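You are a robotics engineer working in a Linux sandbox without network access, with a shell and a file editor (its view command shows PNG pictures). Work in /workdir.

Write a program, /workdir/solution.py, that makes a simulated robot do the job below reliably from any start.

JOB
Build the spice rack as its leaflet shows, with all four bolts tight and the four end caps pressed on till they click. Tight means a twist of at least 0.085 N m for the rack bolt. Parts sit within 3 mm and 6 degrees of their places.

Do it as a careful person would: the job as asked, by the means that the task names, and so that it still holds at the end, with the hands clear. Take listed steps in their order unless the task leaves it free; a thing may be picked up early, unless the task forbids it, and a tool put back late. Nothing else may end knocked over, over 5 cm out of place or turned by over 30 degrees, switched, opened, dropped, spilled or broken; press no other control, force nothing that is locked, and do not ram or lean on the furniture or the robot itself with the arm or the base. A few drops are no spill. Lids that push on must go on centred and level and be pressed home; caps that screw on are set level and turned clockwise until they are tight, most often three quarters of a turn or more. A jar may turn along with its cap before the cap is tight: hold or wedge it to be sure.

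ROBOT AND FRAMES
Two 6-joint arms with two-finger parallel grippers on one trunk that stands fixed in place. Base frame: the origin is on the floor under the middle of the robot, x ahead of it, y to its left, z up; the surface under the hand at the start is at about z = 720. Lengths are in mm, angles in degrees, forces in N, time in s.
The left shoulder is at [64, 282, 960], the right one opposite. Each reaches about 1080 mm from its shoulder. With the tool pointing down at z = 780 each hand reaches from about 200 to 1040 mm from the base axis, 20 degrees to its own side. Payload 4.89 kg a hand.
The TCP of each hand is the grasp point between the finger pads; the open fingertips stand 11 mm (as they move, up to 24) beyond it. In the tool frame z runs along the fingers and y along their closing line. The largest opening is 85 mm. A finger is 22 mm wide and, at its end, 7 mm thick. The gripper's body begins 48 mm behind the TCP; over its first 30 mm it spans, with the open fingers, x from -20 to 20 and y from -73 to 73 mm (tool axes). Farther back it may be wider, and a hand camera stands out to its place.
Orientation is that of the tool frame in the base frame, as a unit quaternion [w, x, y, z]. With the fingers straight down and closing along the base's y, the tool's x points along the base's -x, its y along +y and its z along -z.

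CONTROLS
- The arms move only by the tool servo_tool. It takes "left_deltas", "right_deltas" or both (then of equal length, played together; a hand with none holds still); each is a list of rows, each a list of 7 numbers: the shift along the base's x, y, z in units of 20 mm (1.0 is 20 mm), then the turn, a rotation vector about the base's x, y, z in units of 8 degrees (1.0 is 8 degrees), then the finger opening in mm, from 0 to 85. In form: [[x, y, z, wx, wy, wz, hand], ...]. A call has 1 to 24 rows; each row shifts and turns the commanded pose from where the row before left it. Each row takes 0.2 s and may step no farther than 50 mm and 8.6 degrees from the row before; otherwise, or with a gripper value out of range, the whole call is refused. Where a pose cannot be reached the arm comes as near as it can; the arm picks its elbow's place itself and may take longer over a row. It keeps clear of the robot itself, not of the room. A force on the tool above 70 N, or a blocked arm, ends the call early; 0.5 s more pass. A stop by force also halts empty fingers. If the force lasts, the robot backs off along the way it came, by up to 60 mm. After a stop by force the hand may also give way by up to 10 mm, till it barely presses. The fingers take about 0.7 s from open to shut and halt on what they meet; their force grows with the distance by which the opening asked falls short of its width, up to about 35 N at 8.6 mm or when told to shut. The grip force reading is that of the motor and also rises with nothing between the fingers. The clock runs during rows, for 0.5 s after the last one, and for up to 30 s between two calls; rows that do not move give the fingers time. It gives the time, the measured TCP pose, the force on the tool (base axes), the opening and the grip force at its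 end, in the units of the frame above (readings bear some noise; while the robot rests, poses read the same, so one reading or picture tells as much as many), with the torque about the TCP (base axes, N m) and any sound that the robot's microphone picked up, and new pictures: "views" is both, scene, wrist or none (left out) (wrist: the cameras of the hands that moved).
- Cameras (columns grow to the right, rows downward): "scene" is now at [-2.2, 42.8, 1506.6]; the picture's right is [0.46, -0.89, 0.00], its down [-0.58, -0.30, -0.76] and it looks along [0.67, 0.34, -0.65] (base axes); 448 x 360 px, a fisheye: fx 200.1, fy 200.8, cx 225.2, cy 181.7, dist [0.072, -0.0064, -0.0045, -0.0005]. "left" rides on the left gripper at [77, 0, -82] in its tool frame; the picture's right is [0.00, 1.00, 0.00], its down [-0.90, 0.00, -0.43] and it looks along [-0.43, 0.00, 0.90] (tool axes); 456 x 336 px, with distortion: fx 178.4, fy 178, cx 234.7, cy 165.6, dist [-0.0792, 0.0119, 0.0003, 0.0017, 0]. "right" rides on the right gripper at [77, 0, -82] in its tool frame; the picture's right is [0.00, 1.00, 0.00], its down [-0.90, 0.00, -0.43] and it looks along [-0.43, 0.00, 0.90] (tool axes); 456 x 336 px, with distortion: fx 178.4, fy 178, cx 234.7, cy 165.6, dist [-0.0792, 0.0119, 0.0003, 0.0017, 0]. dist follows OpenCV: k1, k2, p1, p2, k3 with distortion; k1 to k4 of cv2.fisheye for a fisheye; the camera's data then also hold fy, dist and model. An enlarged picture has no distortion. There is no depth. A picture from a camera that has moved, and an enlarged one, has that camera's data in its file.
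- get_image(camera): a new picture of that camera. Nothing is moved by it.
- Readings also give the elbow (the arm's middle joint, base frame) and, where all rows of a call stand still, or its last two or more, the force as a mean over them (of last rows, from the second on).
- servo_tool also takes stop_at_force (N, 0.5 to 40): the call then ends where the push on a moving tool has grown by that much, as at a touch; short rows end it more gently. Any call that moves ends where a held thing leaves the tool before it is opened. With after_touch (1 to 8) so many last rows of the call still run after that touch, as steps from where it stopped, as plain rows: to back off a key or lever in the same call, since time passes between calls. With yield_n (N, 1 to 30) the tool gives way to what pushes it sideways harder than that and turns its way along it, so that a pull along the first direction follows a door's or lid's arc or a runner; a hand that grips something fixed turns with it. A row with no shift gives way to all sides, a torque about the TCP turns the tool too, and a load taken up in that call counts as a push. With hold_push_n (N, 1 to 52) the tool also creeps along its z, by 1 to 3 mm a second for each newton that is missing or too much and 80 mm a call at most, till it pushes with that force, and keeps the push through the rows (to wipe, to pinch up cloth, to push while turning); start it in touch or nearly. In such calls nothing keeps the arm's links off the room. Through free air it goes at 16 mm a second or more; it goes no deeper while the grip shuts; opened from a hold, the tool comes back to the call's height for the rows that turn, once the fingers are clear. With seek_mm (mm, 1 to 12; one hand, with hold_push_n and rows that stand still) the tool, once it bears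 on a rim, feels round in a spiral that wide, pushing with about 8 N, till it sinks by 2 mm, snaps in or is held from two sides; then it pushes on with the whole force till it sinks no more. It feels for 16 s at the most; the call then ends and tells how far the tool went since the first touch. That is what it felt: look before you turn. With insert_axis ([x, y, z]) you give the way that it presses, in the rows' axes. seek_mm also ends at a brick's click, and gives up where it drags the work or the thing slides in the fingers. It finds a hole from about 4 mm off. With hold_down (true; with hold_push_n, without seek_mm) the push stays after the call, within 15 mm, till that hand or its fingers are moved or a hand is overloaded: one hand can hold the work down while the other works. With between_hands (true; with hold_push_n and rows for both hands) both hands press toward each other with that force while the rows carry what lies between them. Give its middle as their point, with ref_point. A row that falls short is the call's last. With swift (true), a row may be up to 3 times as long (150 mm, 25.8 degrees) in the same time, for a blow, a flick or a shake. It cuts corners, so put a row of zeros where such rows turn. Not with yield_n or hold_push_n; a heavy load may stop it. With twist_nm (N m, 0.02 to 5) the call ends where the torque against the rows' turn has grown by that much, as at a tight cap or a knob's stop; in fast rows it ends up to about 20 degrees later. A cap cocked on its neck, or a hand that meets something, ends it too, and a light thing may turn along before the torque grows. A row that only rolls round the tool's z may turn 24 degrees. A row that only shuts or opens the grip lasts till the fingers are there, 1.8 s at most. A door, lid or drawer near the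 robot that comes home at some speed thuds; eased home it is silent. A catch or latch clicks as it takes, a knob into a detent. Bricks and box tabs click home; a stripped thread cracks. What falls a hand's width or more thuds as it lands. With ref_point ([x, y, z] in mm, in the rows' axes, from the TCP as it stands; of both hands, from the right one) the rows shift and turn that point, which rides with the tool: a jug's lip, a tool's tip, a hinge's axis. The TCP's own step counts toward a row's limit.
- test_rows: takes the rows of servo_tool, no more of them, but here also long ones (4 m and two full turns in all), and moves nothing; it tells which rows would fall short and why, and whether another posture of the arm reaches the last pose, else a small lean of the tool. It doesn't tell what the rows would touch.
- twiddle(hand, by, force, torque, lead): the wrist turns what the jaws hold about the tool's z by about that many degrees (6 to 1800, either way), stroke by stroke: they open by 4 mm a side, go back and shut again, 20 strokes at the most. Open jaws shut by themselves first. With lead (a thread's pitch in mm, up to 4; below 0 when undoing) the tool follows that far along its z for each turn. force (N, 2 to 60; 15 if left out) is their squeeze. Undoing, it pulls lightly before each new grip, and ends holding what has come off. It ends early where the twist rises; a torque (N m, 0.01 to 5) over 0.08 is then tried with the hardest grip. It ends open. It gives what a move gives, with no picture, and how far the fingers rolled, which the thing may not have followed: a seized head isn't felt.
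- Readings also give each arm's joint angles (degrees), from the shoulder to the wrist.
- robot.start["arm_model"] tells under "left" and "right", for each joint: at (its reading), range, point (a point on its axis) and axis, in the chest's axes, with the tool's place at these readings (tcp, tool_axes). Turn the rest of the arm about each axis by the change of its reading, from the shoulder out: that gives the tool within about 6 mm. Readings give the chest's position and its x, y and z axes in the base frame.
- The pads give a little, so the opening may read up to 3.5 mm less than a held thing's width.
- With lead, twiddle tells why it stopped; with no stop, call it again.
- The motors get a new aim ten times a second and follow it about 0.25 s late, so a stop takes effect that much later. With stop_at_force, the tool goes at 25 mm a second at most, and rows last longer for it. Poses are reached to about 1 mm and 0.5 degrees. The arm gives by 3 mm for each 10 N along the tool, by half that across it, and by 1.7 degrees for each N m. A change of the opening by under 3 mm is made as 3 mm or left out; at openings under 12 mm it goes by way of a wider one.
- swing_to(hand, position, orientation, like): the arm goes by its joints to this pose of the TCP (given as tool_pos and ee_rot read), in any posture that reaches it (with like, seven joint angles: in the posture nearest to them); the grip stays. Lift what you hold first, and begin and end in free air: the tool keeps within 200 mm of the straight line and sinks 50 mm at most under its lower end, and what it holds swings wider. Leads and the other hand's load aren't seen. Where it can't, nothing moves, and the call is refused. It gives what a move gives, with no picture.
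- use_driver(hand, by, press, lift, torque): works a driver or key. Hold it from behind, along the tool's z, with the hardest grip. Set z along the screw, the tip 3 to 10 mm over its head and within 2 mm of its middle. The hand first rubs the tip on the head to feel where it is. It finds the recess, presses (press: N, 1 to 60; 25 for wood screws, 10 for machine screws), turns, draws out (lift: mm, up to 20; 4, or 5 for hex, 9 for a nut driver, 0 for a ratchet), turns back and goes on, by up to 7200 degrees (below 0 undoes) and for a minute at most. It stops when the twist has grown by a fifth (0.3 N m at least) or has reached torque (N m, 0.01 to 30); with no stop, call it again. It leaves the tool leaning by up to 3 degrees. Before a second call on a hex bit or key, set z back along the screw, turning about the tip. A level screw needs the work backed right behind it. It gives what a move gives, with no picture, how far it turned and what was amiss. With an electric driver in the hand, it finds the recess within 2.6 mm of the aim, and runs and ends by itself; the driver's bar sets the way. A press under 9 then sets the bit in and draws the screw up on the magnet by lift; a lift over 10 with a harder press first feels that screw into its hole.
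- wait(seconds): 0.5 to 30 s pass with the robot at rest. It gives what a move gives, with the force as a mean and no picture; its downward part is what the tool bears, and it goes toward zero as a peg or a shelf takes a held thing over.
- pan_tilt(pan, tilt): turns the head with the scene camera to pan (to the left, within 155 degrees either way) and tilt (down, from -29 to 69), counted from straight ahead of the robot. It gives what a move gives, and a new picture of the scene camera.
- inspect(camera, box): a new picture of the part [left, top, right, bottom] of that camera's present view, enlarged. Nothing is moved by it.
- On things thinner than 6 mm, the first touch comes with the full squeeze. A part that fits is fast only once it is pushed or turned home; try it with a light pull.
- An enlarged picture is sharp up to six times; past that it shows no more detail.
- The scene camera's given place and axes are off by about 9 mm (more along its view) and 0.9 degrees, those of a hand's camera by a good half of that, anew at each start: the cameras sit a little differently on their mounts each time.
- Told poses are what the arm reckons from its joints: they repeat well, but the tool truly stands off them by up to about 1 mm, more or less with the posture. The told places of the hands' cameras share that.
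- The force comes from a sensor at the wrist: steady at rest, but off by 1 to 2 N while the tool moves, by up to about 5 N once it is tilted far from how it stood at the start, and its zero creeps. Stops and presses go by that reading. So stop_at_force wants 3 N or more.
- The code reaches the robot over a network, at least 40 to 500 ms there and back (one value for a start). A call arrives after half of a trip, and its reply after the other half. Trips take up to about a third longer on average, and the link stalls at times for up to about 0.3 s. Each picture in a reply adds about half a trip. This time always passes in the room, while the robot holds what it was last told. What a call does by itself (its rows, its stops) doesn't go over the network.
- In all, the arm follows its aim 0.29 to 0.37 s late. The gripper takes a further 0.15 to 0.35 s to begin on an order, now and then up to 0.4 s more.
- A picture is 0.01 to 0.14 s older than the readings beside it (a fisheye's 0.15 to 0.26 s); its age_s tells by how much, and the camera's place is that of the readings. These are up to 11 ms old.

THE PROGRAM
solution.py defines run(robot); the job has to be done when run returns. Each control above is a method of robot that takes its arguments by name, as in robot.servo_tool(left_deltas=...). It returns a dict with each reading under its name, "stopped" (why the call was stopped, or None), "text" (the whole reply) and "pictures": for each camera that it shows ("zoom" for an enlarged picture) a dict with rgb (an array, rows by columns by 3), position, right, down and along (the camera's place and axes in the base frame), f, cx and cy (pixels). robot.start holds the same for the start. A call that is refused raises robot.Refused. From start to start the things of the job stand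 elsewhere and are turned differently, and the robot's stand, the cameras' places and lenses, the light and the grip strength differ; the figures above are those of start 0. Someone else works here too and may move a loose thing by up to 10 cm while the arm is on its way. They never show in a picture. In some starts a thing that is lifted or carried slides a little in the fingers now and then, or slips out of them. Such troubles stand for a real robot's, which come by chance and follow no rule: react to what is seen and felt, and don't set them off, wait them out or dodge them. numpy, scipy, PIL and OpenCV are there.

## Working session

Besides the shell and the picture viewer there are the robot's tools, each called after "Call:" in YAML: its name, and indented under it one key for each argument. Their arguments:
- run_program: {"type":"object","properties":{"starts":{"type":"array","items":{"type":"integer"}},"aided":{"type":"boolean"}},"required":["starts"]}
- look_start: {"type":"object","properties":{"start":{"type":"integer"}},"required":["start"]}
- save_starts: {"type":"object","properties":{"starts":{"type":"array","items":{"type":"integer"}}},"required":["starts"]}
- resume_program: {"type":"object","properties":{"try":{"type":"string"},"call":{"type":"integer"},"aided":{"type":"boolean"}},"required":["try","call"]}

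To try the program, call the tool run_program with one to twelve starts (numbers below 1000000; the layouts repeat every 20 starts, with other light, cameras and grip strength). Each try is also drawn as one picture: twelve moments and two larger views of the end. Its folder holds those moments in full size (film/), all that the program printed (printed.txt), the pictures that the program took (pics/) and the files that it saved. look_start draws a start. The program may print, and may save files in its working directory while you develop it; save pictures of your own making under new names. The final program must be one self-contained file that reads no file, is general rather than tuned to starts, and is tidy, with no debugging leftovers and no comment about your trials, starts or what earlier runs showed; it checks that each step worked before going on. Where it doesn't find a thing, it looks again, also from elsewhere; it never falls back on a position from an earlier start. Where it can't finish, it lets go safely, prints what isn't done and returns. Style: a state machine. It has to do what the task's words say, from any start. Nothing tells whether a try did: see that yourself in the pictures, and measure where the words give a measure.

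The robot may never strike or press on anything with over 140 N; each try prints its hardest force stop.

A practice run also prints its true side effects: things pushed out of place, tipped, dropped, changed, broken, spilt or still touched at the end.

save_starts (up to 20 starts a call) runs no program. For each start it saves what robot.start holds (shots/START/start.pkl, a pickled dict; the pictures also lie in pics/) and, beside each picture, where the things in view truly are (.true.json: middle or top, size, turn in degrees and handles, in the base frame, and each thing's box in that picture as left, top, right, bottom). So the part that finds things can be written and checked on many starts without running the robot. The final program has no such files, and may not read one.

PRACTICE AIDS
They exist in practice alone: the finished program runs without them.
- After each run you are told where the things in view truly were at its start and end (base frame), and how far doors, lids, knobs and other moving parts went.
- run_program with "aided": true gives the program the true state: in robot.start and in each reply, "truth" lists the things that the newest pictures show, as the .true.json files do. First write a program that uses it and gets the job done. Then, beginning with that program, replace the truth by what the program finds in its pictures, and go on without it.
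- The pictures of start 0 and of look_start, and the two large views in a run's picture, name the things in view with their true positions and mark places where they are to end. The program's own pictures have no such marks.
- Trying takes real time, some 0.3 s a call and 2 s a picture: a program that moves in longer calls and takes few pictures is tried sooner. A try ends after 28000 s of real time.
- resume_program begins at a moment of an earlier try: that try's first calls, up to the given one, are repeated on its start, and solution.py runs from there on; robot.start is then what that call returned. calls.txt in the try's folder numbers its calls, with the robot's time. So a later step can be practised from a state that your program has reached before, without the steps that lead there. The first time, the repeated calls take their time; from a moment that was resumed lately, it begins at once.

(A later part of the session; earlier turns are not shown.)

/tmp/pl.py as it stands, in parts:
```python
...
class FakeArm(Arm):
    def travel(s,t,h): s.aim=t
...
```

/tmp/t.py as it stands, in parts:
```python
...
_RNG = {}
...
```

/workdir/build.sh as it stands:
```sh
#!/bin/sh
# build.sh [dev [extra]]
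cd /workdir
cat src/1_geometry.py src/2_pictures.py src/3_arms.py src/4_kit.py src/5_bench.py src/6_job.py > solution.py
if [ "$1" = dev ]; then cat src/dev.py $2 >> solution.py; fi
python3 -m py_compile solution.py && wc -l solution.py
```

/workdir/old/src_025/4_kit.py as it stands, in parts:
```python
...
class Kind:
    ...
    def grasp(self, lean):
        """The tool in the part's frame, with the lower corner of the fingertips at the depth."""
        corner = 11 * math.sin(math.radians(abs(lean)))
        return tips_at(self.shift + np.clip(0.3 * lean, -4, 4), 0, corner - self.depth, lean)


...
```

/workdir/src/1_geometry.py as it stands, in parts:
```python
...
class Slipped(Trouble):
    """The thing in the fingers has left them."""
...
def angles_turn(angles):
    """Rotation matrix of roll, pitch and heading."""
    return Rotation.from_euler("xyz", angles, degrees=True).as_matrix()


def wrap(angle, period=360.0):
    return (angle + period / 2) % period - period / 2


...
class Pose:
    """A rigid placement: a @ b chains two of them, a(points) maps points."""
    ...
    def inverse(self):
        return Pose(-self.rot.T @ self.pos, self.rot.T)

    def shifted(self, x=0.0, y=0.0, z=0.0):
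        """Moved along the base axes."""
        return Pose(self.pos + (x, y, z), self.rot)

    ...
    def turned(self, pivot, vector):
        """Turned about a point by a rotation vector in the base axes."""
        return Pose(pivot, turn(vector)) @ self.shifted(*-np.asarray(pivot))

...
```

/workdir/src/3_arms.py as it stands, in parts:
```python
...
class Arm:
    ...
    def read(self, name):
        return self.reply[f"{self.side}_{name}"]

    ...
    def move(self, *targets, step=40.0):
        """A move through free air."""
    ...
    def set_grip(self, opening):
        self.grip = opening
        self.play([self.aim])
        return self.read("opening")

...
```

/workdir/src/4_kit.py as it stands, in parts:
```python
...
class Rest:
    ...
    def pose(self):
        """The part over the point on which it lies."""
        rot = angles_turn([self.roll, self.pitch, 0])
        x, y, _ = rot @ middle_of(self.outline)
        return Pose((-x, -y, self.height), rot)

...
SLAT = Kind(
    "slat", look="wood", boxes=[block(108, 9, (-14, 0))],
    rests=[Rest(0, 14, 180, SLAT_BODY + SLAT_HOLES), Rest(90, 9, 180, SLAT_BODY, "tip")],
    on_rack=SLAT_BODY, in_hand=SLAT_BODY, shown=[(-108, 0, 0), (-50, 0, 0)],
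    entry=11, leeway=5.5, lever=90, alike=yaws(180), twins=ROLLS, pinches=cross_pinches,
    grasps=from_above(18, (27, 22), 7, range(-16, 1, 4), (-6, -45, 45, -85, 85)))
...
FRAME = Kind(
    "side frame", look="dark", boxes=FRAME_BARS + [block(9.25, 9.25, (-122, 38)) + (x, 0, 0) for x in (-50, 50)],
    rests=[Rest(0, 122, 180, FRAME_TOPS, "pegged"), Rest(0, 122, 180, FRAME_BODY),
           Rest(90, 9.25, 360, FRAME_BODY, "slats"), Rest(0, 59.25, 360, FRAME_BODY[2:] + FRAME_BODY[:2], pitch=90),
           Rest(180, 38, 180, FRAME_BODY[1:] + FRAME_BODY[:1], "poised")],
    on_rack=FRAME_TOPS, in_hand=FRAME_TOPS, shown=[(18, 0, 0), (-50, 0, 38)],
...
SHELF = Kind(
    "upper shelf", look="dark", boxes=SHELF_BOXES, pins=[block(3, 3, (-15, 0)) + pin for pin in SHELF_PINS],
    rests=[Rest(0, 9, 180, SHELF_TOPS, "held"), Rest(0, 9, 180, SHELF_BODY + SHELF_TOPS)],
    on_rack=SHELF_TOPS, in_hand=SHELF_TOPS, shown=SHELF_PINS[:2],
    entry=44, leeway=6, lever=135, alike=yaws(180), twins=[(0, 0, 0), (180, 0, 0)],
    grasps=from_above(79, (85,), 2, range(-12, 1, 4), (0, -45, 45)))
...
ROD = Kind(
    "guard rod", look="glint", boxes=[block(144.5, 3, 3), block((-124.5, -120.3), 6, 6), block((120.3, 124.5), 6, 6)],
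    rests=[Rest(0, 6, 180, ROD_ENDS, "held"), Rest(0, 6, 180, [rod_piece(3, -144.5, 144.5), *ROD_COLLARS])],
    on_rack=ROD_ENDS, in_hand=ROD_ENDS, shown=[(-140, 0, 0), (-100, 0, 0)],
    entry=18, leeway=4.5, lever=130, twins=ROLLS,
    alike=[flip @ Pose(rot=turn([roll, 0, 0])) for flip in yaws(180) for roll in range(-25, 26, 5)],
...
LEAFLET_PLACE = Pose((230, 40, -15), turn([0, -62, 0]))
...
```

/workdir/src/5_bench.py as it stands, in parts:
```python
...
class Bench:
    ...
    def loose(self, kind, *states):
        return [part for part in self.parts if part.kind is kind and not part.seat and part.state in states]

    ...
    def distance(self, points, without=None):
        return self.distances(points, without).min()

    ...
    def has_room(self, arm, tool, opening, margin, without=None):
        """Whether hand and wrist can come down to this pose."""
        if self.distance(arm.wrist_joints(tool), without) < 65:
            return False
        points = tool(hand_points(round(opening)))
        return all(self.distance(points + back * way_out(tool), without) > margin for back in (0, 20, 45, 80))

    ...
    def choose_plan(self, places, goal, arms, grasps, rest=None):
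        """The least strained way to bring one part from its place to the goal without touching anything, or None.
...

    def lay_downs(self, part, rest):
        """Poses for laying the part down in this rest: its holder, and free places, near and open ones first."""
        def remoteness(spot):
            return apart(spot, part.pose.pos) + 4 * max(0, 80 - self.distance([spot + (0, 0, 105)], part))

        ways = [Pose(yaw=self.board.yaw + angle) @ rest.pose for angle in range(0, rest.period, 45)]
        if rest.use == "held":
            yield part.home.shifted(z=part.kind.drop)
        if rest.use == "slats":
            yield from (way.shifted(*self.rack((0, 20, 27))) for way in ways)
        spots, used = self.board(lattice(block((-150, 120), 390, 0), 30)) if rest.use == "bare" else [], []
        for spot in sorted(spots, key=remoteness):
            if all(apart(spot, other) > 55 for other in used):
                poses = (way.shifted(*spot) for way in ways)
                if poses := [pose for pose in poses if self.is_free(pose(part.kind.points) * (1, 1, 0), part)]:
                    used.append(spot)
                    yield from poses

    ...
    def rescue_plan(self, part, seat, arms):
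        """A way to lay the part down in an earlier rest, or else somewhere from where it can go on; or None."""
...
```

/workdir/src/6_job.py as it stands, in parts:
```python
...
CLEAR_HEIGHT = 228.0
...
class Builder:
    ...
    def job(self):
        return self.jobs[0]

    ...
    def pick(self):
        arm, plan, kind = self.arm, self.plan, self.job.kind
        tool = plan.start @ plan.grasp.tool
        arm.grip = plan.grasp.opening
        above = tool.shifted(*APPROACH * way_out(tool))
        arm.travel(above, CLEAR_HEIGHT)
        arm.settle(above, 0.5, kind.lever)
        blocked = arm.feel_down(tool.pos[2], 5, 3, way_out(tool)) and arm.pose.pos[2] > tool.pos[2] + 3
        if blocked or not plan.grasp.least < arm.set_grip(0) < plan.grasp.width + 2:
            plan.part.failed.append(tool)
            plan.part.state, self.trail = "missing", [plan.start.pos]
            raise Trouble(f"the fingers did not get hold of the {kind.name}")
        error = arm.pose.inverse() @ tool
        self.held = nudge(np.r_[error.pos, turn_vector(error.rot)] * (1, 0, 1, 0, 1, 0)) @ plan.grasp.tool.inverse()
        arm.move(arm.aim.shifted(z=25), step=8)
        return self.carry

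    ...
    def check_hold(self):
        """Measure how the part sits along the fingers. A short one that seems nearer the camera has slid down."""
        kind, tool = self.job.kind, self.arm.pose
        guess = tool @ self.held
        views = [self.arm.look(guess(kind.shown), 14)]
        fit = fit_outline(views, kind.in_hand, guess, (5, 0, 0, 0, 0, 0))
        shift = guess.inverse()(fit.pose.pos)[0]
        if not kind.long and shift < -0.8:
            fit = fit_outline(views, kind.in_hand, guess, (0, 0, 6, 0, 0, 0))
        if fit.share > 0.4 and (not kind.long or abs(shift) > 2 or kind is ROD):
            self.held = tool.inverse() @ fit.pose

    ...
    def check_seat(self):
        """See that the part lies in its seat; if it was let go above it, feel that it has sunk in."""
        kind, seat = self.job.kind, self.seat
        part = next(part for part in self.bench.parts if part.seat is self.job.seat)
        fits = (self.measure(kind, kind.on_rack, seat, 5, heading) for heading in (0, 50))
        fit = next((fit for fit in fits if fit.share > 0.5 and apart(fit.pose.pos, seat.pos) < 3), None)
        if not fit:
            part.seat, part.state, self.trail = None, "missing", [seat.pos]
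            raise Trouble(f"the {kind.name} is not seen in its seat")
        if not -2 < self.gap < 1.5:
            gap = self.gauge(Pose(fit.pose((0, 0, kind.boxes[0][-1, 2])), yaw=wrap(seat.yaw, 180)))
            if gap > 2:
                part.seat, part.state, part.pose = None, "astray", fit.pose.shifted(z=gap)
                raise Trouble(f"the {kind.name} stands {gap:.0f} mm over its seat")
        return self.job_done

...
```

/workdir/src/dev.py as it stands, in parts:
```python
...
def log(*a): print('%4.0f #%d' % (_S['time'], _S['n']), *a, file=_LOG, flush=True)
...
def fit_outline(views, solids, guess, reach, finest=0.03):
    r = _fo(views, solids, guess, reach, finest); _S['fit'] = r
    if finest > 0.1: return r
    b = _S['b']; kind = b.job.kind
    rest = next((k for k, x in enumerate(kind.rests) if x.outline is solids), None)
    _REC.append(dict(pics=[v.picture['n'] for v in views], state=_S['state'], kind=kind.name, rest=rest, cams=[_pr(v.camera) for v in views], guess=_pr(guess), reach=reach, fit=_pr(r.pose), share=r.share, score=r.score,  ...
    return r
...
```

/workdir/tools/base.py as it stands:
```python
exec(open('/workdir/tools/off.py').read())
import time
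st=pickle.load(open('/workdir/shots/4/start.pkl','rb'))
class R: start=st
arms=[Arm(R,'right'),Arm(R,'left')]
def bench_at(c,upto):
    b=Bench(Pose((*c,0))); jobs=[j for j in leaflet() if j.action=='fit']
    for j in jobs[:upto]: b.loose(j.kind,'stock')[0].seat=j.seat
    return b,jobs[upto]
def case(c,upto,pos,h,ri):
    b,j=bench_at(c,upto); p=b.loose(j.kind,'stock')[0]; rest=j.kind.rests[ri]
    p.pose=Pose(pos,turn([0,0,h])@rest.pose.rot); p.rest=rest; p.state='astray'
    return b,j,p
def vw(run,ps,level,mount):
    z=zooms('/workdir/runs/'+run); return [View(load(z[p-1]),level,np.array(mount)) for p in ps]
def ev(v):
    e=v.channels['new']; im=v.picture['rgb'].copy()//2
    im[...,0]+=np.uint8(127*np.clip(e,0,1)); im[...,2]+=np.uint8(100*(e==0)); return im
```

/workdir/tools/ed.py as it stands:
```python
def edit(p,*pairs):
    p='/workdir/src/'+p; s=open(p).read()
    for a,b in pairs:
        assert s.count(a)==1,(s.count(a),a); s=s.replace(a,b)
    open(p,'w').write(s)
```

```bash
cd /workdir && python3 - <<'E'
exec(open('/workdir/tools/ed.py').read())
edit('6_job.py',('''        """Measure how the part sits along the fingers. A short one that seems nearer the camera has slid down."""
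''','''        """Measure how the part sits along the fingers, or how far it has slid down if the picture points to that."""
'''),
('''        if not kind.long and shift < -0.8:
            fit = fit_outline(views, kind.in_hand, guess, (0, 0, 6, 0, 0, 0))
        if fit.share > 0.4 and (not kind.long or abs(shift) > 2 or kind is ROD):
''','''        if (not kind.long and shift < -0.8) or (kind in (FRAME, SHELF) and fit.share <= 0.4):
            drop = 0 if kind.small else 5.5
            fit = fit_outline(views, kind.in_hand, guess.shifted(z=-drop), (0, 0, 6 + drop, 0, 0, 0))
        if fit.share > 0.4 and (not kind.long or np.linalg.norm(fit.pose.pos - guess.pos) > 2 or kind is ROD):
'''),
('''        arm.move(arm.aim.shifted(z=25), step=8)
        return self.carry''','''        arm.move(*(arm.aim.shifted(*step) for step in self.bench.way_up(plan)), step=8)
        return self.carry'''),
('''        """See that the part lies in its seat; if it was let go above it, feel that it has sunk in."""''',
'''        """See that the part lies in its seat; feel that the shelf, or a part let go above its seat, has sunk in."""'''),
('''        if not -2 < self.gap < 1.5:''','''        if kind is SHELF or not -2 < self.gap < 1.5:'''))
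edit('5_bench.py',('''    def lay_downs(self, part, rest):''','''    def way_up(self, plan):
        """Shifts from its start that lift the part; a slat or rod with an end under something is drawn out first."""
        part, tool = plan.part, plan.start @ plan.grasp.tool
        column = np.concatenate([plan.start(part.kind.points) + (0, 0, z) for z in range(24, 180, 8)])
        if part.kind in (SLAT, ROD) and self.distance(column, part) < 2:
            for length, side in itertools.product(range(10, 150, 10), (1, -1)):
                shift = Pose(yaw=plan.start.heading)((side * length, 0, 4))
                if self.distance(column + shift, part) > 6:
                    if self.has_room(plan.arm, tool.shifted(*shift), plan.grasp.width, 0.3, part):
                        return [(0, 0, 4), shift, shift + (0, 0, 21)]
        return [(0, 0, 25)]

    def lay_downs(self, part, rest):'''))
E
python3 - <<'E'
exec(open('/workdir/tools/base.py').read())
c=(710,80)
b,j=bench_at(c,11); p=b.loose(SLAT,'stock')[0]; b.leaflet=b.board@LEAFLET_PLACE
for pos,ang,ri in (((683.2,318.5,40.3),(129,-19,-94),1),((683.2,300,40.3),(0,-19,-94),0),((690,250,60.3),(0,-19,-94),0),((600,80,30),(0,-5,0),0),((650,375,20),(0,0,90),0)):
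    p.pose=Pose(pos,angles_turn(ang)); p.rest=SLAT.rests[ri]; p.state='astray'
    plan=b.choose_plan({p:p.pose},b.rack@j.seat,arms,SLAT.grasps) or b.rescue_plan(p,b.rack@j.seat,arms); t=time.time()
    print(plan and b.way_up(plan),'%.2f'%(time.time()-t))
for upto in range(18):
    b,j=bench_at(c,upto); plan=b.choose_plan({p:p.pose for p in b.loose(j.kind,'stock')},b.rack@j.seat,arms,j.kind.grasps)
    print(len(b.way_up(plan)),end=' ')
    p=plan.part; p.pose=(b.rack@j.seat).shifted(z=3); p.state='astray'
    plan=b.choose_plan({p:p.pose},b.rack@j.seat,arms,j.kind.grasps); print(plan and len(b.way_up(plan)),end=' | ')
E
grep -h -A1 "measure upper shelf" runs/0[34]*/log.txt | grep touch; grep -c "attempt" runs/045_*/log.txt; grep -h -o "attempt [0-9]*" runs/045_*/log.txt | sort -k2 -n | tail -1
```

```text
[(0, 0, 4), array([ 2.09, 29.93,  4.  ]), array([ 2.09, 29.93, 25.  ])] 0.04
[(0, 0, 4), array([ 3.49, 49.88,  4.  ]), array([ 3.49, 49.88, 25.  ])] 0.06
[(0, 0, 4), array([ 6.98, 99.76,  4.  ]), array([ 6.98, 99.76, 25.  ])] 0.10
[(0, 0, 4), array([-50.,   0.,   4.]), array([-50.,   0.,  25.])] 0.06
[(0, 0, 25)] 0.00
1 1 | 1 1 | 1 1 | 1 1 | 1 1 | 1 1 | 1 1 | 1 1 | 1 1 | 1 1 | 1 1 | 1 1 | 1 1 | 1 1 | 1 1 | 1 1 | 1 1 | 1 1 |  505 #247   touch 2.90
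 551 #271   touch 3.00
 602 #295   touch 2.80
 649 #319   touch 2.90
 698 #343   touch 3.00
 745 #367   touch 3.00
 861 #423   touch 2.80
 910 #447   touch 2.70
 958 #471   touch 2.90
1006 #495   touch 2.90
1056 #519   touch 3.00
1108 #543   touch 2.80
1157 #567   touch 3.00
 437 #231   touch 2.90
 515 #271   touch 2.90
 563 #295   touch 2.80
 609 #319   touch 2.80
 655 #343   touch 2.70
 702 #367   touch 3.00
 746 #391   touch 2.80
 791 #415   touch 3.10
 838 #439   touch 3.00
 886 #463   touch 3.00
 932 #487   touch 2.60
 981 #511   touch 2.90
1028 #535   touch 2.90
 392 #195   touch -0.30
1108 #528   touch -0.30
runs/045_start0/log.txt:35
runs/045_start14/log.txt:50
runs/045_start15/log.txt:36
runs/045_start17/log.txt:28
runs/045_start2/log.txt:33
runs/045_start3/log.txt:28
runs/045_start4/log.txt:24
runs/045_start6/log.txt:32
runs/045_start8/log.txt:32
runs/045_start9/log.txt:26
attempt 32
```

```bash
cd /workdir && cat > /tmp/sc.py <<'E'
DROPS = {}
SPAN = (0.0, 0.95)
SEED = 21
REAL_LIMIT = 2400
def SKIP(k, j):
    return 6 <= k <= 9 or k >= 13
E
cat > /tmp/gap.py <<'E'
_H0 = HOOK
def HOOK(b, state):
    # the last slat is first let fall with one end through the side frame
    if state.__name__ == 'carry' and len(b.jobs) == 2 and not b.plan.rest and not _RNG.get('gap'):
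        _RNG['gap'] = 1; a = b.arm
        rng = np.random.default_rng(int(b.bench.board.pos[1] * 100) % 9973 + SEED)
        x, y = rng.uniform(-22, 22), rng.uniform(195, 220)
        goal = Pose(b.bench.board((x, 300, 94)), b.plan.start.rot)
        goal = goal.turned(goal.pos, (0, 0, wrap(b.bench.board.yaw + 90 - goal.heading, 180)))
        a.travel(goal @ b.held.inverse(), CLEAR_HEIGHT)
        a.move(a.aim.shifted(y=y - 300), step=10)
        a.set_grip(26.); a.move(a.aim.shifted(z=60))
        log('DROP lean x %.1f y %.1f' % (x, y))
        raise Slipped('dropped on purpose')
    if state.__name__ == 'carry' and len(b.jobs) == 1 and not _RNG.get('rod'):
        _RNG['rod'] = 1; b.job.drops = 1
    return _H0(b, state)
E
cat /tmp/sc.py /tmp/d.py /tmp/gap.py > /tmp/t.py && ./build.sh dev /tmp/t.py && python3 -c "import solution"
```

```text
2181 solution.py
```

Call:
run_program:
  starts: [0,6,8,9,14,15]
  aided: true

```text
start 0: the program ran to its end; ended at 1080 s after 517 calls; force stops 0; side effects: none; picture: runs/046_start0/film.png
truly, at the start (base frame, mm): bamboo slat middle [545.0, 375.0, 748.0], turned -90.0 degrees; bamboo slat middle [581.0, 375.0, 748.0], turned -90.0 degrees; bamboo slat middle [617.0, 375.0, 748.0], turned -90.0 degrees; bamboo slat middle [653.0, 375.0, 748.0], turned -90.0 degrees; bamboo slat middle [689.0, 375.0, 748.0], turned -90.0 degrees; side frame middle [782.0, 430.0, 815.0], turned -90.0 degrees; guard rod middle [690.0, -120.0, 754.0], turned 0.0 degrees; side frame middle [782.0, 340.0, 815.0], turned -90.0 degrees; guard rod middle [690.0, -160.0, 754.0], turned 0.0 degrees; upper shelf middle [570.0, 80.0, 755.0], turned -90.0 degrees; end cap middle [555.0, -222.0, 748.0], turned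 -90.0 degrees; end cap middle [603.0, -222.0, 748.0], turned -90.0 degrees; end cap middle [651.0, -222.0, 748.0], turned -90.0 degrees; end cap middle [699.0, -222.0, 748.0], turned -90.0 degrees; red hex key middle [780.0, -255.0, 787.0], turned 0.0 degrees; spice rack base middle [710.0, 80.0, 750.0], turned -90.0 degrees
truly, at the end (base frame, mm): bamboo slat middle [744.0, 79.0, 755.0], turned -90.0 degrees; bamboo slat middle [711.0, 80.0, 755.0], turned -90.0 degrees; bamboo slat middle [676.0, 79.0, 755.0], turned -90.0 degrees; bamboo slat middle [726.0, 74.0, 880.0], turned -90.0 degrees; bamboo slat middle [692.0, 74.0, 880.0], turned 90.0 degrees; side frame middle [710.0, 212.0, 823.0], turned -90.0 degrees; guard rod middle [690.0, -120.0, 754.0], turned 0.0 degrees; side frame middle [710.0, -55.0, 823.0], turned -90.0 degrees; guard rod middle [690.0, -160.0, 754.0], turned 0.0 degrees; upper shelf middle [710.0, 74.0, 872.0], turned -90.0 degrees; end cap middle [555.0, -222.0, 748.0], turned -90.0 degrees; end cap middle [603.0, -222.0, 748.0], turned -90.0 degrees; end cap middle [651.0, -222.0, 748.0], turned -90.0 degrees; end cap middle [699.0, -222.0, 748.0], turned -90.0 degrees
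trouble with the slat: dropped on purpose
trouble with the slat: the slat does not go into its place
trouble with the slat: the left arm did not get to [710. 309.  85.]
trouble with the guard rod: the rack is not seen
trouble with the guard rod: the rack is not seen
trouble with the guard rod: the rack is not seen
trouble with the guard rod: the rack is not seen
trouble with the guard rod: the rack is not seen
trouble with the guard rod: the rack is not seen
trouble with the guard rod: the rack is not seen
trouble with the guard rod: the rack is not seen
trouble with the guard rod: the rack is not seen
trouble with the guard rod: the rack is not seen
trouble with the guard rod: the rack is not seen
trouble with the guard rod: the rack is not seen
trouble with the guard rod: the rack is not seen
trouble with the guard rod: the rack is not seen
trouble with the guard rod: the rack is not seen
trouble with the guard rod: the rack is not seen
trouble with the guard rod: the rack is not seen
trouble with the guard rod: the rack is not seen
trouble with the guard rod: the rack is not seen
trouble with the guard rod: the rack is not seen
not done: fit the guard rod at [50.  0.] of the rack

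start 6: the program ran to its end; ended at 926 s after 542 calls; force stops 0; side effects: none; picture: runs/046_start6/film.png
truly, at the start (base frame, mm): bamboo slat middle [445.0, 425.0, 748.0], turned -90.0 degrees; bamboo slat middle [481.0, 425.0, 748.0], turned -90.0 degrees; bamboo slat middle [517.0, 425.0, 748.0], turned -90.0 degrees; bamboo slat middle [553.0, 425.0, 748.0], turned -90.0 degrees; bamboo slat middle [589.0, 425.0, 748.0], turned -90.0 degrees; side frame middle [682.0, 480.0, 815.0], turned -90.0 degrees; guard rod middle [590.0, -70.0, 754.0], turned 0.0 degrees; side frame middle [682.0, 390.0, 815.0], turned -90.0 degrees; guard rod middle [590.0, -110.0, 754.0], turned 0.0 degrees; upper shelf middle [470.0, 130.0, 755.0], turned -90.0 degrees; rack bolt middle [450.0, -235.0, 749.0], turned -90.0 degrees; end cap middle [455.0, -172.0, 748.0], turned -90.0 degrees; end cap middle [503.0, -172.0, 748.0], turned -90.0 degrees; end cap middle [551.0, -172.0, 748.0], turned -90.0 degrees; end cap middle [599.0, -172.0, 748.0], turned -90.0 degrees; red hex key middle [680.0, -205.0, 787.0], turned 0.0 degrees
truly, at the end (base frame, mm): bamboo slat middle [644.0, 130.0, 755.0], turned -90.0 degrees; bamboo slat middle [610.0, 130.0, 755.0], turned -90.0 degrees; bamboo slat middle [576.0, 130.0, 755.0], turned -90.0 degrees; bamboo slat middle [627.0, 123.0, 880.0], turned -90.0 degrees; bamboo slat middle [594.0, 124.0, 880.0], turned 90.0 degrees; side frame middle [610.0, 262.0, 823.0], turned -90.0 degrees; guard rod middle [590.0, -70.0, 754.0], turned 0.0 degrees; side frame middle [610.0, -5.0, 823.0], turned -90.0 degrees; guard rod middle [590.0, -110.0, 754.0], turned 0.0 degrees; upper shelf middle [610.0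, 124.0, 872.0], turned -90.0 degrees; end cap middle [455.0, -172.0, 748.0], turned -90.0 degrees; end cap middle [503.0, -172.0, 748.0], turned -90.0 degrees; end cap middle [551.0, -172.0, 748.0], turned -90.0 degrees; end cap middle [599.0, -172.0, 748.0], turned -90.0 degrees
trouble with the slat: dropped on purpose
trouble with the slat: the slat does not go into its place
trouble with the slat: the left arm did not get to [618. 358.  85.]
trouble with the guard rod: the rack is not seen
trouble with the guard rod: the rack is not seen
trouble with the guard rod: the rack is not seen
trouble with the guard rod: the rack is not seen
trouble with the guard rod: the rack is not seen
trouble with the guard rod: the rack is not seen
trouble with the guard rod: the rack is not seen
trouble with the guard rod: the rack is not seen
trouble with the guard rod: the rack is not seen
trouble with the guard rod: the rack is not seen
trouble with the guard rod: the rack is not seen
trouble with the guard rod: the rack is not seen
trouble with the guard rod: the rack is not seen
trouble with the guard rod: the rack is not seen
trouble with the guard rod: the rack is not seen
trouble with the guard rod: the rack is not seen
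trouble with the guard rod: the rack is not seen
trouble with the guard rod: the rack is not seen
trouble with the guard rod: the rack is not seen
trouble with the guard rod: the rack is not seen
not done: fit the guard rod at [50.  0.] of the rack

start 8: the program ran to its end; ended at 997 s after 548 calls; force stops 0; side effects: none; picture: runs/046_start8/film.png
truly, at the start (base frame, mm): bamboo slat middle [495.0, 375.0, 748.0], turned -90.0 degrees; bamboo slat middle [531.0, 375.0, 748.0], turned -90.0 degrees; bamboo slat middle [567.0, 375.0, 748.0], turned -90.0 degrees; bamboo slat middle [603.0, 375.0, 748.0], turned -90.0 degrees; bamboo slat middle [639.0, 375.0, 748.0], turned -90.0 degrees; side frame middle [732.0, 430.0, 815.0], turned -90.0 degrees; guard rod middle [640.0, -120.0, 754.0], turned 0.0 degrees; side frame middle [732.0, 340.0, 815.0], turned -90.0 degrees; guard rod middle [640.0, -160.0, 754.0], turned 0.0 degrees; upper shelf middle [520.0, 80.0, 755.0], turned -90.0 degrees; end cap middle [505.0, -222.0, 748.0], turned -90.0 degrees; end cap middle [553.0, -222.0, 748.0], turned -90.0 degrees; end cap middle [601.0, -222.0, 748.0], turned -90.0 degrees; rack bolt middle [605.0, -285.0, 749.0], turned -90.0 degrees; end cap middle [649.0, -222.0, 748.0], turned -90.0 degrees; spice rack base middle [660.0, 80.0, 750.0], turned -90.0 degrees
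truly, at the end (base frame, mm): bamboo slat middle [694.0, 80.0, 755.0], turned -90.0 degrees; bamboo slat middle [661.0, 80.0, 755.0], turned -90.0 degrees; bamboo slat middle [626.0, 79.0, 755.0], turned -90.0 degrees; bamboo slat middle [678.0, 74.0, 880.0], turned -90.0 degrees; bamboo slat middle [644.0, 73.0, 880.0], turned 90.0 degrees; side frame middle [660.0, 212.0, 823.0], turned -90.0 degrees; guard rod middle [640.0, -120.0, 754.0], turned 0.0 degrees; side frame middle [660.0, -55.0, 823.0], turned -90.0 degrees; guard rod middle [640.0, -160.0, 754.0], turned 0.0 degrees; upper shelf middle [661.0, 74.0, 872.0], turned -90.0 degrees; end cap middle [505.0, -222.0, 748.0], turned -90.0 degrees; end cap middle [553.0, -222.0, 748.0], turned -90.0 degrees; end cap middle [601.0, -222.0, 748.0], turned -90.0 degrees; rack bolt middle [605.0, -285.0, 749.0], turned -90.0 degrees; end cap middle [649.0, -222.0, 748.0], turned -90.0 degrees
trouble with the slat: dropped on purpose
trouble with the slat: the slat does not go into its place
trouble with the guard rod: the rack is not seen
trouble with the guard rod: the rack is not seen
trouble with the guard rod: the rack is not seen
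trouble with the guard rod: the rack is not seen
trouble with the guard rod: the rack is not seen
trouble with the guard rod: the rack is not seen
trouble with the guard rod: the rack is not seen
trouble with the guard rod: the rack is not seen
trouble with the guard rod: the rack is not seen
trouble with the guard rod: the rack is not seen
trouble with the guard rod: the rack is not seen
trouble with the guard rod: the rack is not seen
trouble with the guard rod: the rack is not seen
trouble with the guard rod: the rack is not seen
trouble with the guard rod: the rack is not seen
trouble with the guard rod: the rack is not seen
trouble with the guard rod: the rack is not seen
trouble with the guard rod: the rack is not seen
trouble with the guard rod: the rack is not seen
trouble with the guard rod: the rack is not seen
not done: fit the guard rod at [50.  0.] of the rack

start 9: the program ran to its end; ended at 1053 s after 627 calls; force stops 0; side effects: none; picture: runs/046_start9/film.png
truly, at the start (base frame, mm): bamboo slat middle [645.0, 225.0, 748.0], turned -90.0 degrees; bamboo slat middle [681.0, 225.0, 748.0], turned -90.0 degrees; bamboo slat middle [717.0, 225.0, 748.0], turned -90.0 degrees; bamboo slat middle [753.0, 225.0, 748.0], turned -90.0 degrees; bamboo slat middle [789.0, 225.0, 748.0], turned -90.0 degrees; side frame middle [882.0, 280.0, 815.0], turned -90.0 degrees; guard rod middle [790.0, -270.0, 754.0], turned 0.0 degrees; side frame middle [882.0, 190.0, 815.0], turned -90.0 degrees; guard rod middle [790.0, -310.0, 754.0], turned 0.0 degrees; upper shelf middle [670.0, -70.0, 755.0], turned -90.0 degrees; rack bolt middle [650.0, -435.0, 749.0], turned -90.0 degrees; end cap middle [655.0, -372.0, 748.0], turned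 -90.0 degrees; rack bolt middle [685.0, -435.0, 749.0], turned -90.0 degrees; end cap middle [703.0, -372.0, 748.0], turned -90.0 degrees; rack bolt middle [720.0, -435.0, 749.0], turned -90.0 degrees; end cap middle [751.0, -372.0, 748.0], turned -90.0 degrees
truly, at the end (base frame, mm): bamboo slat middle [844.0, -70.0, 755.0], turned -90.0 degrees; bamboo slat middle [810.0, -69.0, 755.0], turned 90.0 degrees; bamboo slat middle [776.0, -69.0, 755.0], turned -90.0 degrees; bamboo slat middle [826.0, -72.0, 880.0], turned -90.0 degrees; bamboo slat middle [792.0, -72.0, 880.0], turned 90.0 degrees; side frame middle [810.0, -205.0, 823.0], turned -90.0 degrees; guard rod middle [790.0, -270.0, 754.0], turned 0.0 degrees; side frame middle [810.0, 65.0, 823.0], turned -90.0 degrees; guard rod middle [790.0, -310.0, 754.0], turned 0.0 degrees; upper shelf middle [809.0, -71.0, 872.0], turned -90.0 degrees; end cap middle [655.0, -372.0, 748.0], turned -90.0 degrees; end cap middle [703.0, -372.0, 748.0], turned -90.0 degrees; end cap middle [799.0, -372.0, 748.0], turned -90.0 degrees
trouble with the slat: dropped on purpose
trouble with the slat: the slat does not go into its place
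trouble with the slat: the left arm did not get to [815. 159.  84.]
trouble with the guard rod: the rack is not seen
trouble with the guard rod: the rack is not seen
trouble with the guard rod: the rack is not seen
trouble with the guard rod: the rack is not seen
trouble with the guard rod: the rack is not seen
trouble with the guard rod: the rack is not seen
trouble with the guard rod: the rack is not seen
trouble with the guard rod: the rack is not seen
trouble with the guard rod: the rack is not seen
trouble with the guard rod: the rack is not seen
trouble with the guard rod: the rack is not seen
trouble with the guard rod: the rack is not seen
trouble with the guard rod: the rack is not seen
trouble with the guard rod: the rack is not seen
trouble with the guard rod: the rack is not seen
trouble with the guard rod: the rack is not seen
trouble with the guard rod: the rack is not seen
trouble with the guard rod: the rack is not seen
trouble with the guard rod: the rack is not seen
trouble with the guard rod: the rack is not seen
not done: fit the guard rod at [50.  0.] of the rack

start 14: the program ran to its end; ended at 995 s after 538 calls; force stops 0; side effects: none; picture: runs/046_start14/film.png
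truly, at the start (base frame, mm): bamboo slat middle [545.0, 425.0, 748.0], turned -90.0 degrees; bamboo slat middle [581.0, 425.0, 748.0], turned -90.0 degrees; bamboo slat middle [617.0, 425.0, 748.0], turned -90.0 degrees; bamboo slat middle [653.0, 425.0, 748.0], turned -90.0 degrees; bamboo slat middle [689.0, 425.0, 748.0], turned -90.0 degrees; side frame middle [782.0, 480.0, 815.0], turned -90.0 degrees; guard rod middle [690.0, -70.0, 754.0], turned 0.0 degrees; side frame middle [782.0, 390.0, 815.0], turned -90.0 degrees; guard rod middle [690.0, -110.0, 754.0], turned 0.0 degrees; upper shelf middle [570.0, 130.0, 755.0], turned -90.0 degrees; end cap middle [555.0, -172.0, 748.0], turned -90.0 degrees; end cap middle [603.0, -172.0, 748.0], turned -90.0 degrees; end cap middle [651.0, -172.0, 748.0], turned -90.0 degrees; end cap middle [699.0, -172.0, 748.0], turned -90.0 degrees; red hex key middle [780.0, -205.0, 787.0], turned 0.0 degrees; spice rack base middle [710.0, 130.0, 750.0], turned -90.0 degrees
truly, at the end (base frame, mm): bamboo slat middle [744.0, 129.0, 755.0], turned -90.0 degrees; bamboo slat middle [711.0, 130.0, 755.0], turned -90.0 degrees; bamboo slat middle [676.0, 130.0, 755.0], turned -90.0 degrees; bamboo slat middle [729.0, 124.0, 880.0], turned -90.0 degrees; bamboo slat middle [695.0, 124.0, 880.0], turned 90.0 degrees; side frame middle [710.0, 262.0, 823.0], turned -90.0 degrees; guard rod middle [690.0, -70.0, 754.0], turned 0.0 degrees; side frame middle [710.0, -5.0, 823.0], turned -90.0 degrees; guard rod middle [690.0, -110.0, 754.0], turned 0.0 degrees; upper shelf middle [711.0, 124.0, 872.0], turned -90.0 degrees; end cap middle [555.0, -172.0, 748.0], turned -90.0 degrees; end cap middle [603.0, -172.0, 748.0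], turned -90.0 degrees; end cap middle [651.0, -172.0, 748.0], turned -90.0 degrees; end cap middle [699.0, -172.0, 748.0], turned -90.0 degrees
trouble with the slat: dropped on purpose
trouble with the slat: the slat does not go into its place
trouble with the slat: the left arm did not get to [688. 356.  86.]
trouble with the guard rod: the rack is not seen
trouble with the guard rod: the rack is not seen
trouble with the guard rod: the rack is not seen
trouble with the guard rod: the rack is not seen
trouble with the guard rod: the rack is not seen
trouble with the guard rod: the rack is not seen
trouble with the guard rod: the rack is not seen
trouble with the guard rod: the rack is not seen
trouble with the guard rod: the rack is not seen
trouble with the guard rod: the rack is not seen
trouble with the guard rod: the rack is not seen
trouble with the guard rod: the rack is not seen
trouble with the guard rod: the rack is not seen
trouble with the guard rod: the rack is not seen
trouble with the guard rod: the rack is not seen
trouble with the guard rod: the rack is not seen
trouble with the guard rod: the rack is not seen
trouble with the guard rod: the rack is not seen
trouble with the guard rod: the rack is not seen
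trouble with the guard rod: the rack is not seen
not done: fit the guard rod at [50.  0.] of the rack

start 15: the program ran to its end; ended at 1399 s after 675 calls; force stops 0; side effects: none; picture: runs/046_start15/film.png
truly, at the start (base frame, mm): bamboo slat middle [595.0, 375.0, 748.0], turned -90.0 degrees; bamboo slat middle [631.0, 375.0, 748.0], turned -90.0 degrees; bamboo slat middle [667.0, 375.0, 748.0], turned -90.0 degrees; bamboo slat middle [703.0, 375.0, 748.0], turned -90.0 degrees; bamboo slat middle [739.0, 375.0, 748.0], turned -90.0 degrees; side frame middle [832.0, 430.0, 815.0], turned -90.0 degrees; guard rod middle [740.0, -120.0, 754.0], turned 0.0 degrees; side frame middle [832.0, 340.0, 815.0], turned -90.0 degrees; guard rod middle [740.0, -160.0, 754.0], turned 0.0 degrees; upper shelf middle [620.0, 80.0, 755.0], turned -90.0 degrees; end cap middle [605.0, -222.0, 748.0], turned -90.0 degrees; end cap middle [653.0, -222.0, 748.0], turned -90.0 degrees; end cap middle [701.0, -222.0, 748.0], turned -90.0 degrees; end cap middle [749.0, -222.0, 748.0], turned -90.0 degrees; red hex key middle [830.0, -255.0, 787.0], turned 0.0 degrees; spice rack base middle [760.0, 80.0, 750.0], turned -90.0 degrees
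truly, at the end (base frame, mm): bamboo slat middle [794.0, 80.0, 755.0], turned -90.0 degrees; bamboo slat middle [760.0, 80.0, 755.0], turned -90.0 degrees; bamboo slat middle [726.0, 80.0, 755.0], turned -90.0 degrees; bamboo slat middle [777.0, 77.0, 880.0], turned -90.0 degrees; bamboo slat middle [743.0, 76.0, 880.0], turned 90.0 degrees; side frame middle [761.0, 213.0, 823.0], turned -90.0 degrees; guard rod middle [740.0, -120.0, 754.0], turned 0.0 degrees; side frame middle [760.0, -55.0, 823.0], turned -90.0 degrees; guard rod middle [740.0, -160.0, 754.0], turned 0.0 degrees; upper shelf middle [761.0, 77.0, 872.0], turned -90.0 degrees; end cap middle [605.0, -222.0, 748.0], turned -90.0 degrees; end cap middle [653.0, -222.0, 748.0], turned -90.0 degrees; end cap middle [701.0, -222.0, 748.0], turned -90.0 degrees; end cap middle [749.0, -222.0, 748.0], turned -90.0 degrees
trouble with the side frame: the part left the fingers
trouble with the side frame: the part left the fingers
trouble with the slat: dropped on purpose
trouble with the slat: the slat does not go into its place
trouble with the slat: the left arm did not get to [751. 310.  84.]
trouble with the guard rod: the rack is not seen
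trouble with the guard rod: the rack is not seen
trouble with the guard rod: the rack is not seen
trouble with the guard rod: the rack is not seen
trouble with the guard rod: the rack is not seen
trouble with the guard rod: the rack is not seen
trouble with the guard rod: the rack is not seen
trouble with the guard rod: the rack is not seen
trouble with the guard rod: the rack is not seen
trouble with the guard rod: the rack is not seen
trouble with the guard rod: the rack is not seen
trouble with the guard rod: the rack is not seen
trouble with the guard rod: the rack is not seen
trouble with the guard rod: the rack is not seen
trouble with the guard rod: the rack is not seen
trouble with the guard rod: the rack is not seen
trouble with the guard rod: the rack is not seen
trouble with the guard rod: the rack is not seen
trouble with the guard rod: the rack is not seen
trouble with the guard rod: the rack is not seen
not done: fit the guard rod at [50.  0.] of the rack
```

```bash
cd /workdir && cp old/solution_044.py solution.py && for s in 0 8; do awk '/DROP lean/{p=1} /JOB fit guard/{p=0} p' runs/046_start$s/log.txt | grep -v "settled\|locate\|leaflet\|identify\|find_missing" | cut -c1-150 | head -36; echo; done; for s in 0 6 8 9 14 15; do grep -A1 "measure upper shelf" runs/046_start$s/log.txt | grep touch;  grep " hold p" runs/046_start$s/log.txt | sed -n '4,6p' | cut -c1-140; done
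```

```text
 490 #216 DROP lean x 1.4 y 215.7
 490 #216 TROUBLE in carry dropped on purpose
 490 #216     at [710.7 289.4 170.9] h-90.00 from [688.71 375.8   20.  ] to [692.35  80.   152.  ]
 494 #218 JOB fit slat [-17.   0. 152.] attempt 3
 534 #237   examine p65 True [710.3 297.9  52.3] [ 0. 22. 90.] rest 0 T-d [ 0.7 -0.4  1.2] yaw -90.0 tilt 22 cpu 41
 534 #237 JOB fit slat [-17.   0. 152.] attempt 4
 561 #241   rack True [709.43  79.9   -0.  ] h0.27 n2 miss 0.05 tilt 0
 561 #241   plan left o27 c0 y-90 t10 s270 y90 t12 s206 cpu 41
 586 #250   hold p68 [0. 0. 0.] share 0.28 raw [ 5.35 -0.   -0.01] T-d [-0.   9.3  4.2] yaw 90.0 tilt 13
 590 #252     feel True gap 9.8 o 18.0 F [0.0, -0.9, 1.6] T [-0.03, -0.03, 0.04]
 597 #255     feel True gap 10.0 o 18.0 F [-0.1, -0.6, 1.9] T [-0.03, 0.02, 0.01]
 603 #258     feel True gap 10.0 o 18.0 F [-0.5, 0.1, 2.3] T [-0.07, -0.07, 0.05]
 616 #265     feel True gap 9.7 o 18.0 F [0.1, -0.3, 1.6] T [-0.02, 0.01, 0.03]
 624 #269     feel True gap 9.6 o 18.0 F [-0.8, -0.1, 1.5] T [0.04, -0.06, 0.05]
 630 #272     feel True gap 9.4 o 18.0 F [-0.1, -1.1, 1.1] T [0.08, 0.02, 0.03]
 643 #279     feel True gap 10.2 o 18.0 F [-0.2, -0.7, 1.6] T [-0.07, -0.05, 0.04]
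 651 #283     feel True gap 9.6 o 18.0 F [-0.7, -0.6, 1.8] T [0.1, -0.1, 0.06]
 659 #287     feel True gap 11.7 o 18.0 F [-0.2, -0.5, 1.1] T [0.05, -0.07, 0.06]
 660 #288 TROUBLE in insert the slat does not go into its place
 672 #292 TROUBLE in insert the left arm did not get to [710. 309.  85.]
 672 #292   set_down
 673 #293     feel True gap 32.0 o 18.0 F [-1.6, 0.0, 6.3] T [0.08, 0.05, 0.03]
 677 #295 JOB fit slat [-17.   0. 152.] attempt 7
 720 #314   examine p77 True [713.3 290.4  85.6] [ 0. 45. 91.] rest 0 T-d [ 0.7 -0.5  0.4] yaw -90.0 tilt 45 cpu 69
 720 #314 JOB fit slat [-17.   0. 152.] attempt 8
 746 #318   rack True [709.47  74.34  -0.  ] h-0.04 n2 miss 0.01 tilt 0
 746 #318   plan left o27 c0 y-89 t29 s270 y90 t16 s212 cpu 70
 770 #326   hold p80 [0. 0. 0.] share 1.00 raw [ 0.6 -0.  -0. ] T-d [0.6 0.3 0. ] yaw 90.0 tilt 0
 782 #332     feel True gap 0.1 o 18.0 F [-0.8, -0.4, 1.5] T [0.16, -0.13, 0.1]
 790 #336   measure slat p81 [0.72 0.85 0.  ] h0.26 share 1.00 T-d [ 0.4 -1.1  0. ] yaw 90.0 tilt 0

 438 #218 DROP lean x -10.7 y 210.5
 438 #218 TROUBLE in carry dropped on purpose
 438 #218     at [648.1 285.3 170.7] h-90.00 from [639.01 374.66  20.  ] to [644.17  79.49 152.  ]
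 441 #220 JOB fit slat [-17.   0. 152.] attempt 3
 477 #239   examine p65 True [648.6 294.5  53.7] [ 0. 22. 90.] rest 0 T-d [ 0.4  0.2 -0.2] yaw -90.0 tilt 22 cpu 40
 477 #239 JOB fit slat [-17.   0. 152.] attempt 4
 504 #243   rack True [661.06  79.67   0.  ] h-0.12 n2 miss 0.01 tilt 0
 504 #243   plan left o27 c0 y-90 t10 s332 y90 t12 s248 cpu 41
 530 #254   hold p68 [0. 0. 0.] share 0.35 raw [ 2.92  0.   -0.01] T-d [0.2 7.9 0.9] yaw 90.0 tilt 10
 535 #257     feel True gap 11.7 o 17.9 F [-0.6, 0.4, 2.5] T [-0.2, -0.06, 0.02]
 543 #262     feel True gap 11.6 o 17.9 F [-0.5, 0.5, 1.8] T [-0.17, -0.07, 0.03]
 551 #267     feel True gap 11.3 o 17.9 F [-0.4, 0.3, 1.8] T [0.0, -0.06, 0.03]
 562 #274     feel True gap 11.6 o 17.9 F [-0.2, 0.6, 1.4] T [-0.16, -0.04, 0.02]
 573 #281     feel True gap 11.6 o 17.9 F [-0.7, 0.6, 2.6] T [-0.14, -0.07, 0.01]
 584 #288     feel True gap 11.2 o 17.9 F [-0.4, 0.2, 1.3] T [0.05, -0.06, 0.02]
 589 #291     feel True gap 11.1 o 17.9 F [-0.6, 0.2, 1.6] T [0.16, -0.04, 0.05]
 597 #296     feel True gap 11.2 o 17.9 F [-0.4, 0.7, 1.8] T [-0.11, -0.06, 0.03]
 608 #303     feel True gap 11.1 o 17.9 F [-0.7, 0.3, 1.6] T [0.01, -0.09, 0.04]
 610 #304 TROUBLE in insert the slat does not go into its place
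 629 #313     feel True gap 2.0 o 17.9 F [0.0, 0.4, 3.0] T [-0.05, -0.09, -0.03]
 633 #315 JOB fit slat [-17.   0. 152.] attempt 6
 668 #334   examine p77 True [647.9 290.6  85.3] [-0. 44. 90.] rest 0 T-d [0.1 0.3 0.7] yaw -90.0 tilt 44 cpu 71
 668 #334 JOB fit slat [-17.   0. 152.] attempt 7
 699 #340       pattern p80 r25 0.81[662.  74.]
 704 #344   rack True [661.25  73.45   0.  ] h-0.04 n2 miss 0.04 tilt 0
 704 #344   plan left o27 c0 y-90 t28 s334 y90 t16 s254 cpu 72
 730 #355   hold p83 [0. 0. 0.] share 1.00 raw [-0.51 -0.    0.  ] T-d [ 0.  -0.2 -1.9] yaw 90.0 tilt 0
 737 #359     feel True gap 2.1 o 17.9 F [-0.8, 0.2, 2.0] T [0.02, -0.14, 0.04]
 744 #363   measure slat p84 [0.09 0.46 0.  ] h0.32 share 1.00 T-d [ 0.2 -0.5  0. ] yaw 90.0 tilt 0
 752 #366   touch -0.00

 398 #176   touch -0.20
 231 #100   hold p29 [0.5 0.  0. ] share 0.49 raw [0.5 0.  0. ] T-d [ 0.5 -0.3 -0.5] yaw -90.0 tilt 0
 274 #121   hold p34 [ 0.14  0.   -0.  ] share 0.54 raw [ 0.14  0.   -0.  ] T-d [-0.2  0.1 -0. ] yaw -90.0 tilt 0
 366 #164   hold p47 [0. 0. 0.] share 0.64 raw [-0.46 -0.   -0.  ] T-d [ 0.  -0.2  0.2] yaw -90.0 tilt 0
 346 #183   touch -0.60
 201 #106   hold p29 [-0.    0.03 -5.81] share 0.74 raw [-0.    0.03 -5.81] T-d [-0.5 -0.4  0. ] yaw -90.0 tilt 0
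 235 #126   hold p34 [-0.  0. -0.] share 0.62 raw [-0.  0.  0.] T-d [-0.2 -0.4 -0.5] yaw -90.0 tilt 0
 317 #169   hold p47 [0. 0. 0.] share 0.77 raw [ 0.24 -0.    0.  ] T-d [-0.6 -1.1  0.5] yaw -90.0 tilt 0
 355 #177   touch -0.50
 207 #100   hold p29 [-0.1 -0.  -0. ] share 0.67 raw [-0.1 -0.  -0. ] T-d [0.1 0.2 0.5] yaw -90.0 tilt 0
 244 #121   hold p34 [-0.27 -0.    0.  ] share 0.54 raw [-0.27 -0.    0.  ] T-d [ 0.5  0.5 -0.4] yaw -90.0 tilt 0
 328 #166   hold p47 [0. 0. 0.] share 0.77 raw [0.42 0.   0.  ] T-d [-0.4  1.2  0.4] yaw -90.0 tilt 0
 355 #192   touch -0.40
 219 #116   hold p29 [0. 0. 0.] share 0.00 raw [ 0.   -0.   -5.15] T-d [-0.6 -0.3 -0. ] yaw -90.0 tilt 0
 258 #141   hold p34 [-0.54 -0.   -0.  ] share 0.43 raw [-0.54 -0.   -0.  ] T-d [ 0.2 -0.9  0.3] yaw -90.0 tilt 0
 328 #180   hold p47 [0. 0. 0.] share 0.50 raw [ 0.3 -0.  -0. ] T-d [-0.1  0.3  1. ] yaw -90.0 tilt 0
 368 #182   touch -0.20
 210 #102   hold p29 [0.21 0.   0.  ] share 0.66 raw [0.21 0.   0.  ] T-d [-0.6  0.   0.1] yaw -90.0 tilt 0
 249 #124   hold p34 [-0.24 -0.    0.  ] share 0.66 raw [-0.24 -0.    0.  ] T-d [ 0.  -0.4 -0.6] yaw -90.0 tilt 0
 339 #169   hold p47 [0. 0. 0.] share 0.64 raw [ 0.26 -0.    0.  ] T-d [-0.1 -0.5  0.2] yaw -90.0 tilt 0
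 793 #309   touch -0.40
 651 #234   hold p67 [-0.46  0.   -0.  ] share 0.54 raw [-0.46  0.   -0.  ] T-d [-0.5  0.7 -0.1] yaw -90.0 tilt 1
 690 #257   hold p72 [ 0.14 -0.    0.  ] share 0.58 raw [ 0.14 -0.    0.  ] T-d [-0.3  0.5 -0.1] yaw -90.0 tilt 0
 765 #297   hold p85 [0. 0. 0.] share 0.62 raw [ 0.57 -0.   -0.  ] T-d [ 0.9 -0.8  0.3] yaw -90.0 tilt 0
```

```bash
cd /workdir && python3 - <<'E'
exec(open('/workdir/tools/ed.py').read())
s=open('/workdir/src/5_bench.py').read()
old=s[s.index('    def way_up(self, plan):'):s.index('    def lay_downs(self')]
edit('5_bench.py',(old,'''    def way_up(self, plan):
        """Shifts from its start that lift the part; a slat or rod with an end under something is drawn out first."""
        part, tool, points = plan.part, plan.start @ plan.grasp.tool, plan.start(plan.part.kind.points)

        def room(first, last):
            return self.distance(np.concatenate([points + shift for shift in np.linspace(first, last, 20)]), part)

        if part.kind in (SLAT, ROD) and room((0, 0, 24), (0, 0, 180)) < 2:
            for length, side, lift in itertools.product(range(10, 150, 10), (1, -1), (11, 5, 18)):
                out = Pose(yaw=plan.start.heading)((side * length, 0, lift))
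                free = room((0, 0, lift), out) > 1 and room(out + (0, 0, 15), out + (0, 0, 170)) > 6
                if free and self.has_room(plan.arm, tool.shifted(*out), plan.grasp.width, 0.3, part):
                    return [(0, 0, lift), out, out + (0, 0, 20)]
        return [(0, 0, 25)]

'''))
edit('6_job.py',('''        arm.move(*(arm.aim.shifted(*step) for step in self.bench.way_up(plan)), step=8)
''','''        shifts = self.bench.way_up(plan)
        arm.move(*(arm.aim.shifted(*shift) for shift in shifts), step=8)
        plan.start = plan.start.shifted(*shifts[-1][:2])
'''))
E
python3 - <<'E'
exec(open('/workdir/tools/base.py').read())
c=(710,80)
b,j=bench_at(c,11); p=b.loose(SLAT,'stock')[0]; b.leaflet=b.board@LEAFLET_PLACE
for pos,ang,ri in (((710.3,297.9,52.3),(0,22,90),0),((730.3,297.9,52.3),(0,22,90),0),((710.3,285,56),(0,25,90),0),((683.2,318.5,40.3),(129,-19,-94),1),((713.3,290.4,85.6),(0,45,91),0),((600,80,36),(0,-10,0),0),((650,375,20),(0,0,90),0)):
    p.pose=Pose(pos,angles_turn(ang)); p.rest=SLAT.rests[ri]; p.state='astray'
    plan=b.choose_plan({p:p.pose},b.rack@j.seat,arms,SLAT.grasps) or b.rescue_plan(p,b.rack@j.seat,arms); t=time.time()
    print(plan and b.way_up(plan),'%.2f'%(time.time()-t))
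E
sed -i 's/k >= 13/k >= 12/' /tmp/sc.py; python3 - <<'E'
s=open('/tmp/gap.py').read()
s=s.replace("len(b.jobs) == 2","len(b.jobs) == 1").replace("""    if state.__name__ == 'carry' and len(b.jobs) == 1 and not _RNG.get('rod'):
        _RNG['rod'] = 1; b.job.drops = 1
""","")
open('/tmp/gap.py','w').write(s)
E
cat /tmp/sc.py /tmp/d.py /tmp/gap.py > /tmp/t.py && ./build.sh dev /tmp/t.py && python3 -c "import solution"
```

```text
[(0, 0, 11), array([ 0., 50., 11.]), array([ 0., 50., 31.])] 0.33
[(0, 0, 18), array([ 0., 50., 18.]), array([ 0., 50., 38.])] 0.33
[(0, 0, 25)] 0.64
[(0, 0, 11), array([ 2.09, 29.93, 11.  ]), array([ 2.09, 29.93, 31.  ])] 0.15
[(0, 0, 25)] 0.01
[(0, 0, 11), array([-50.,   0.,  11.]), array([-50.,   0.,  31.])] 0.35
[(0, 0, 25)] 0.01
2184 solution.py
```

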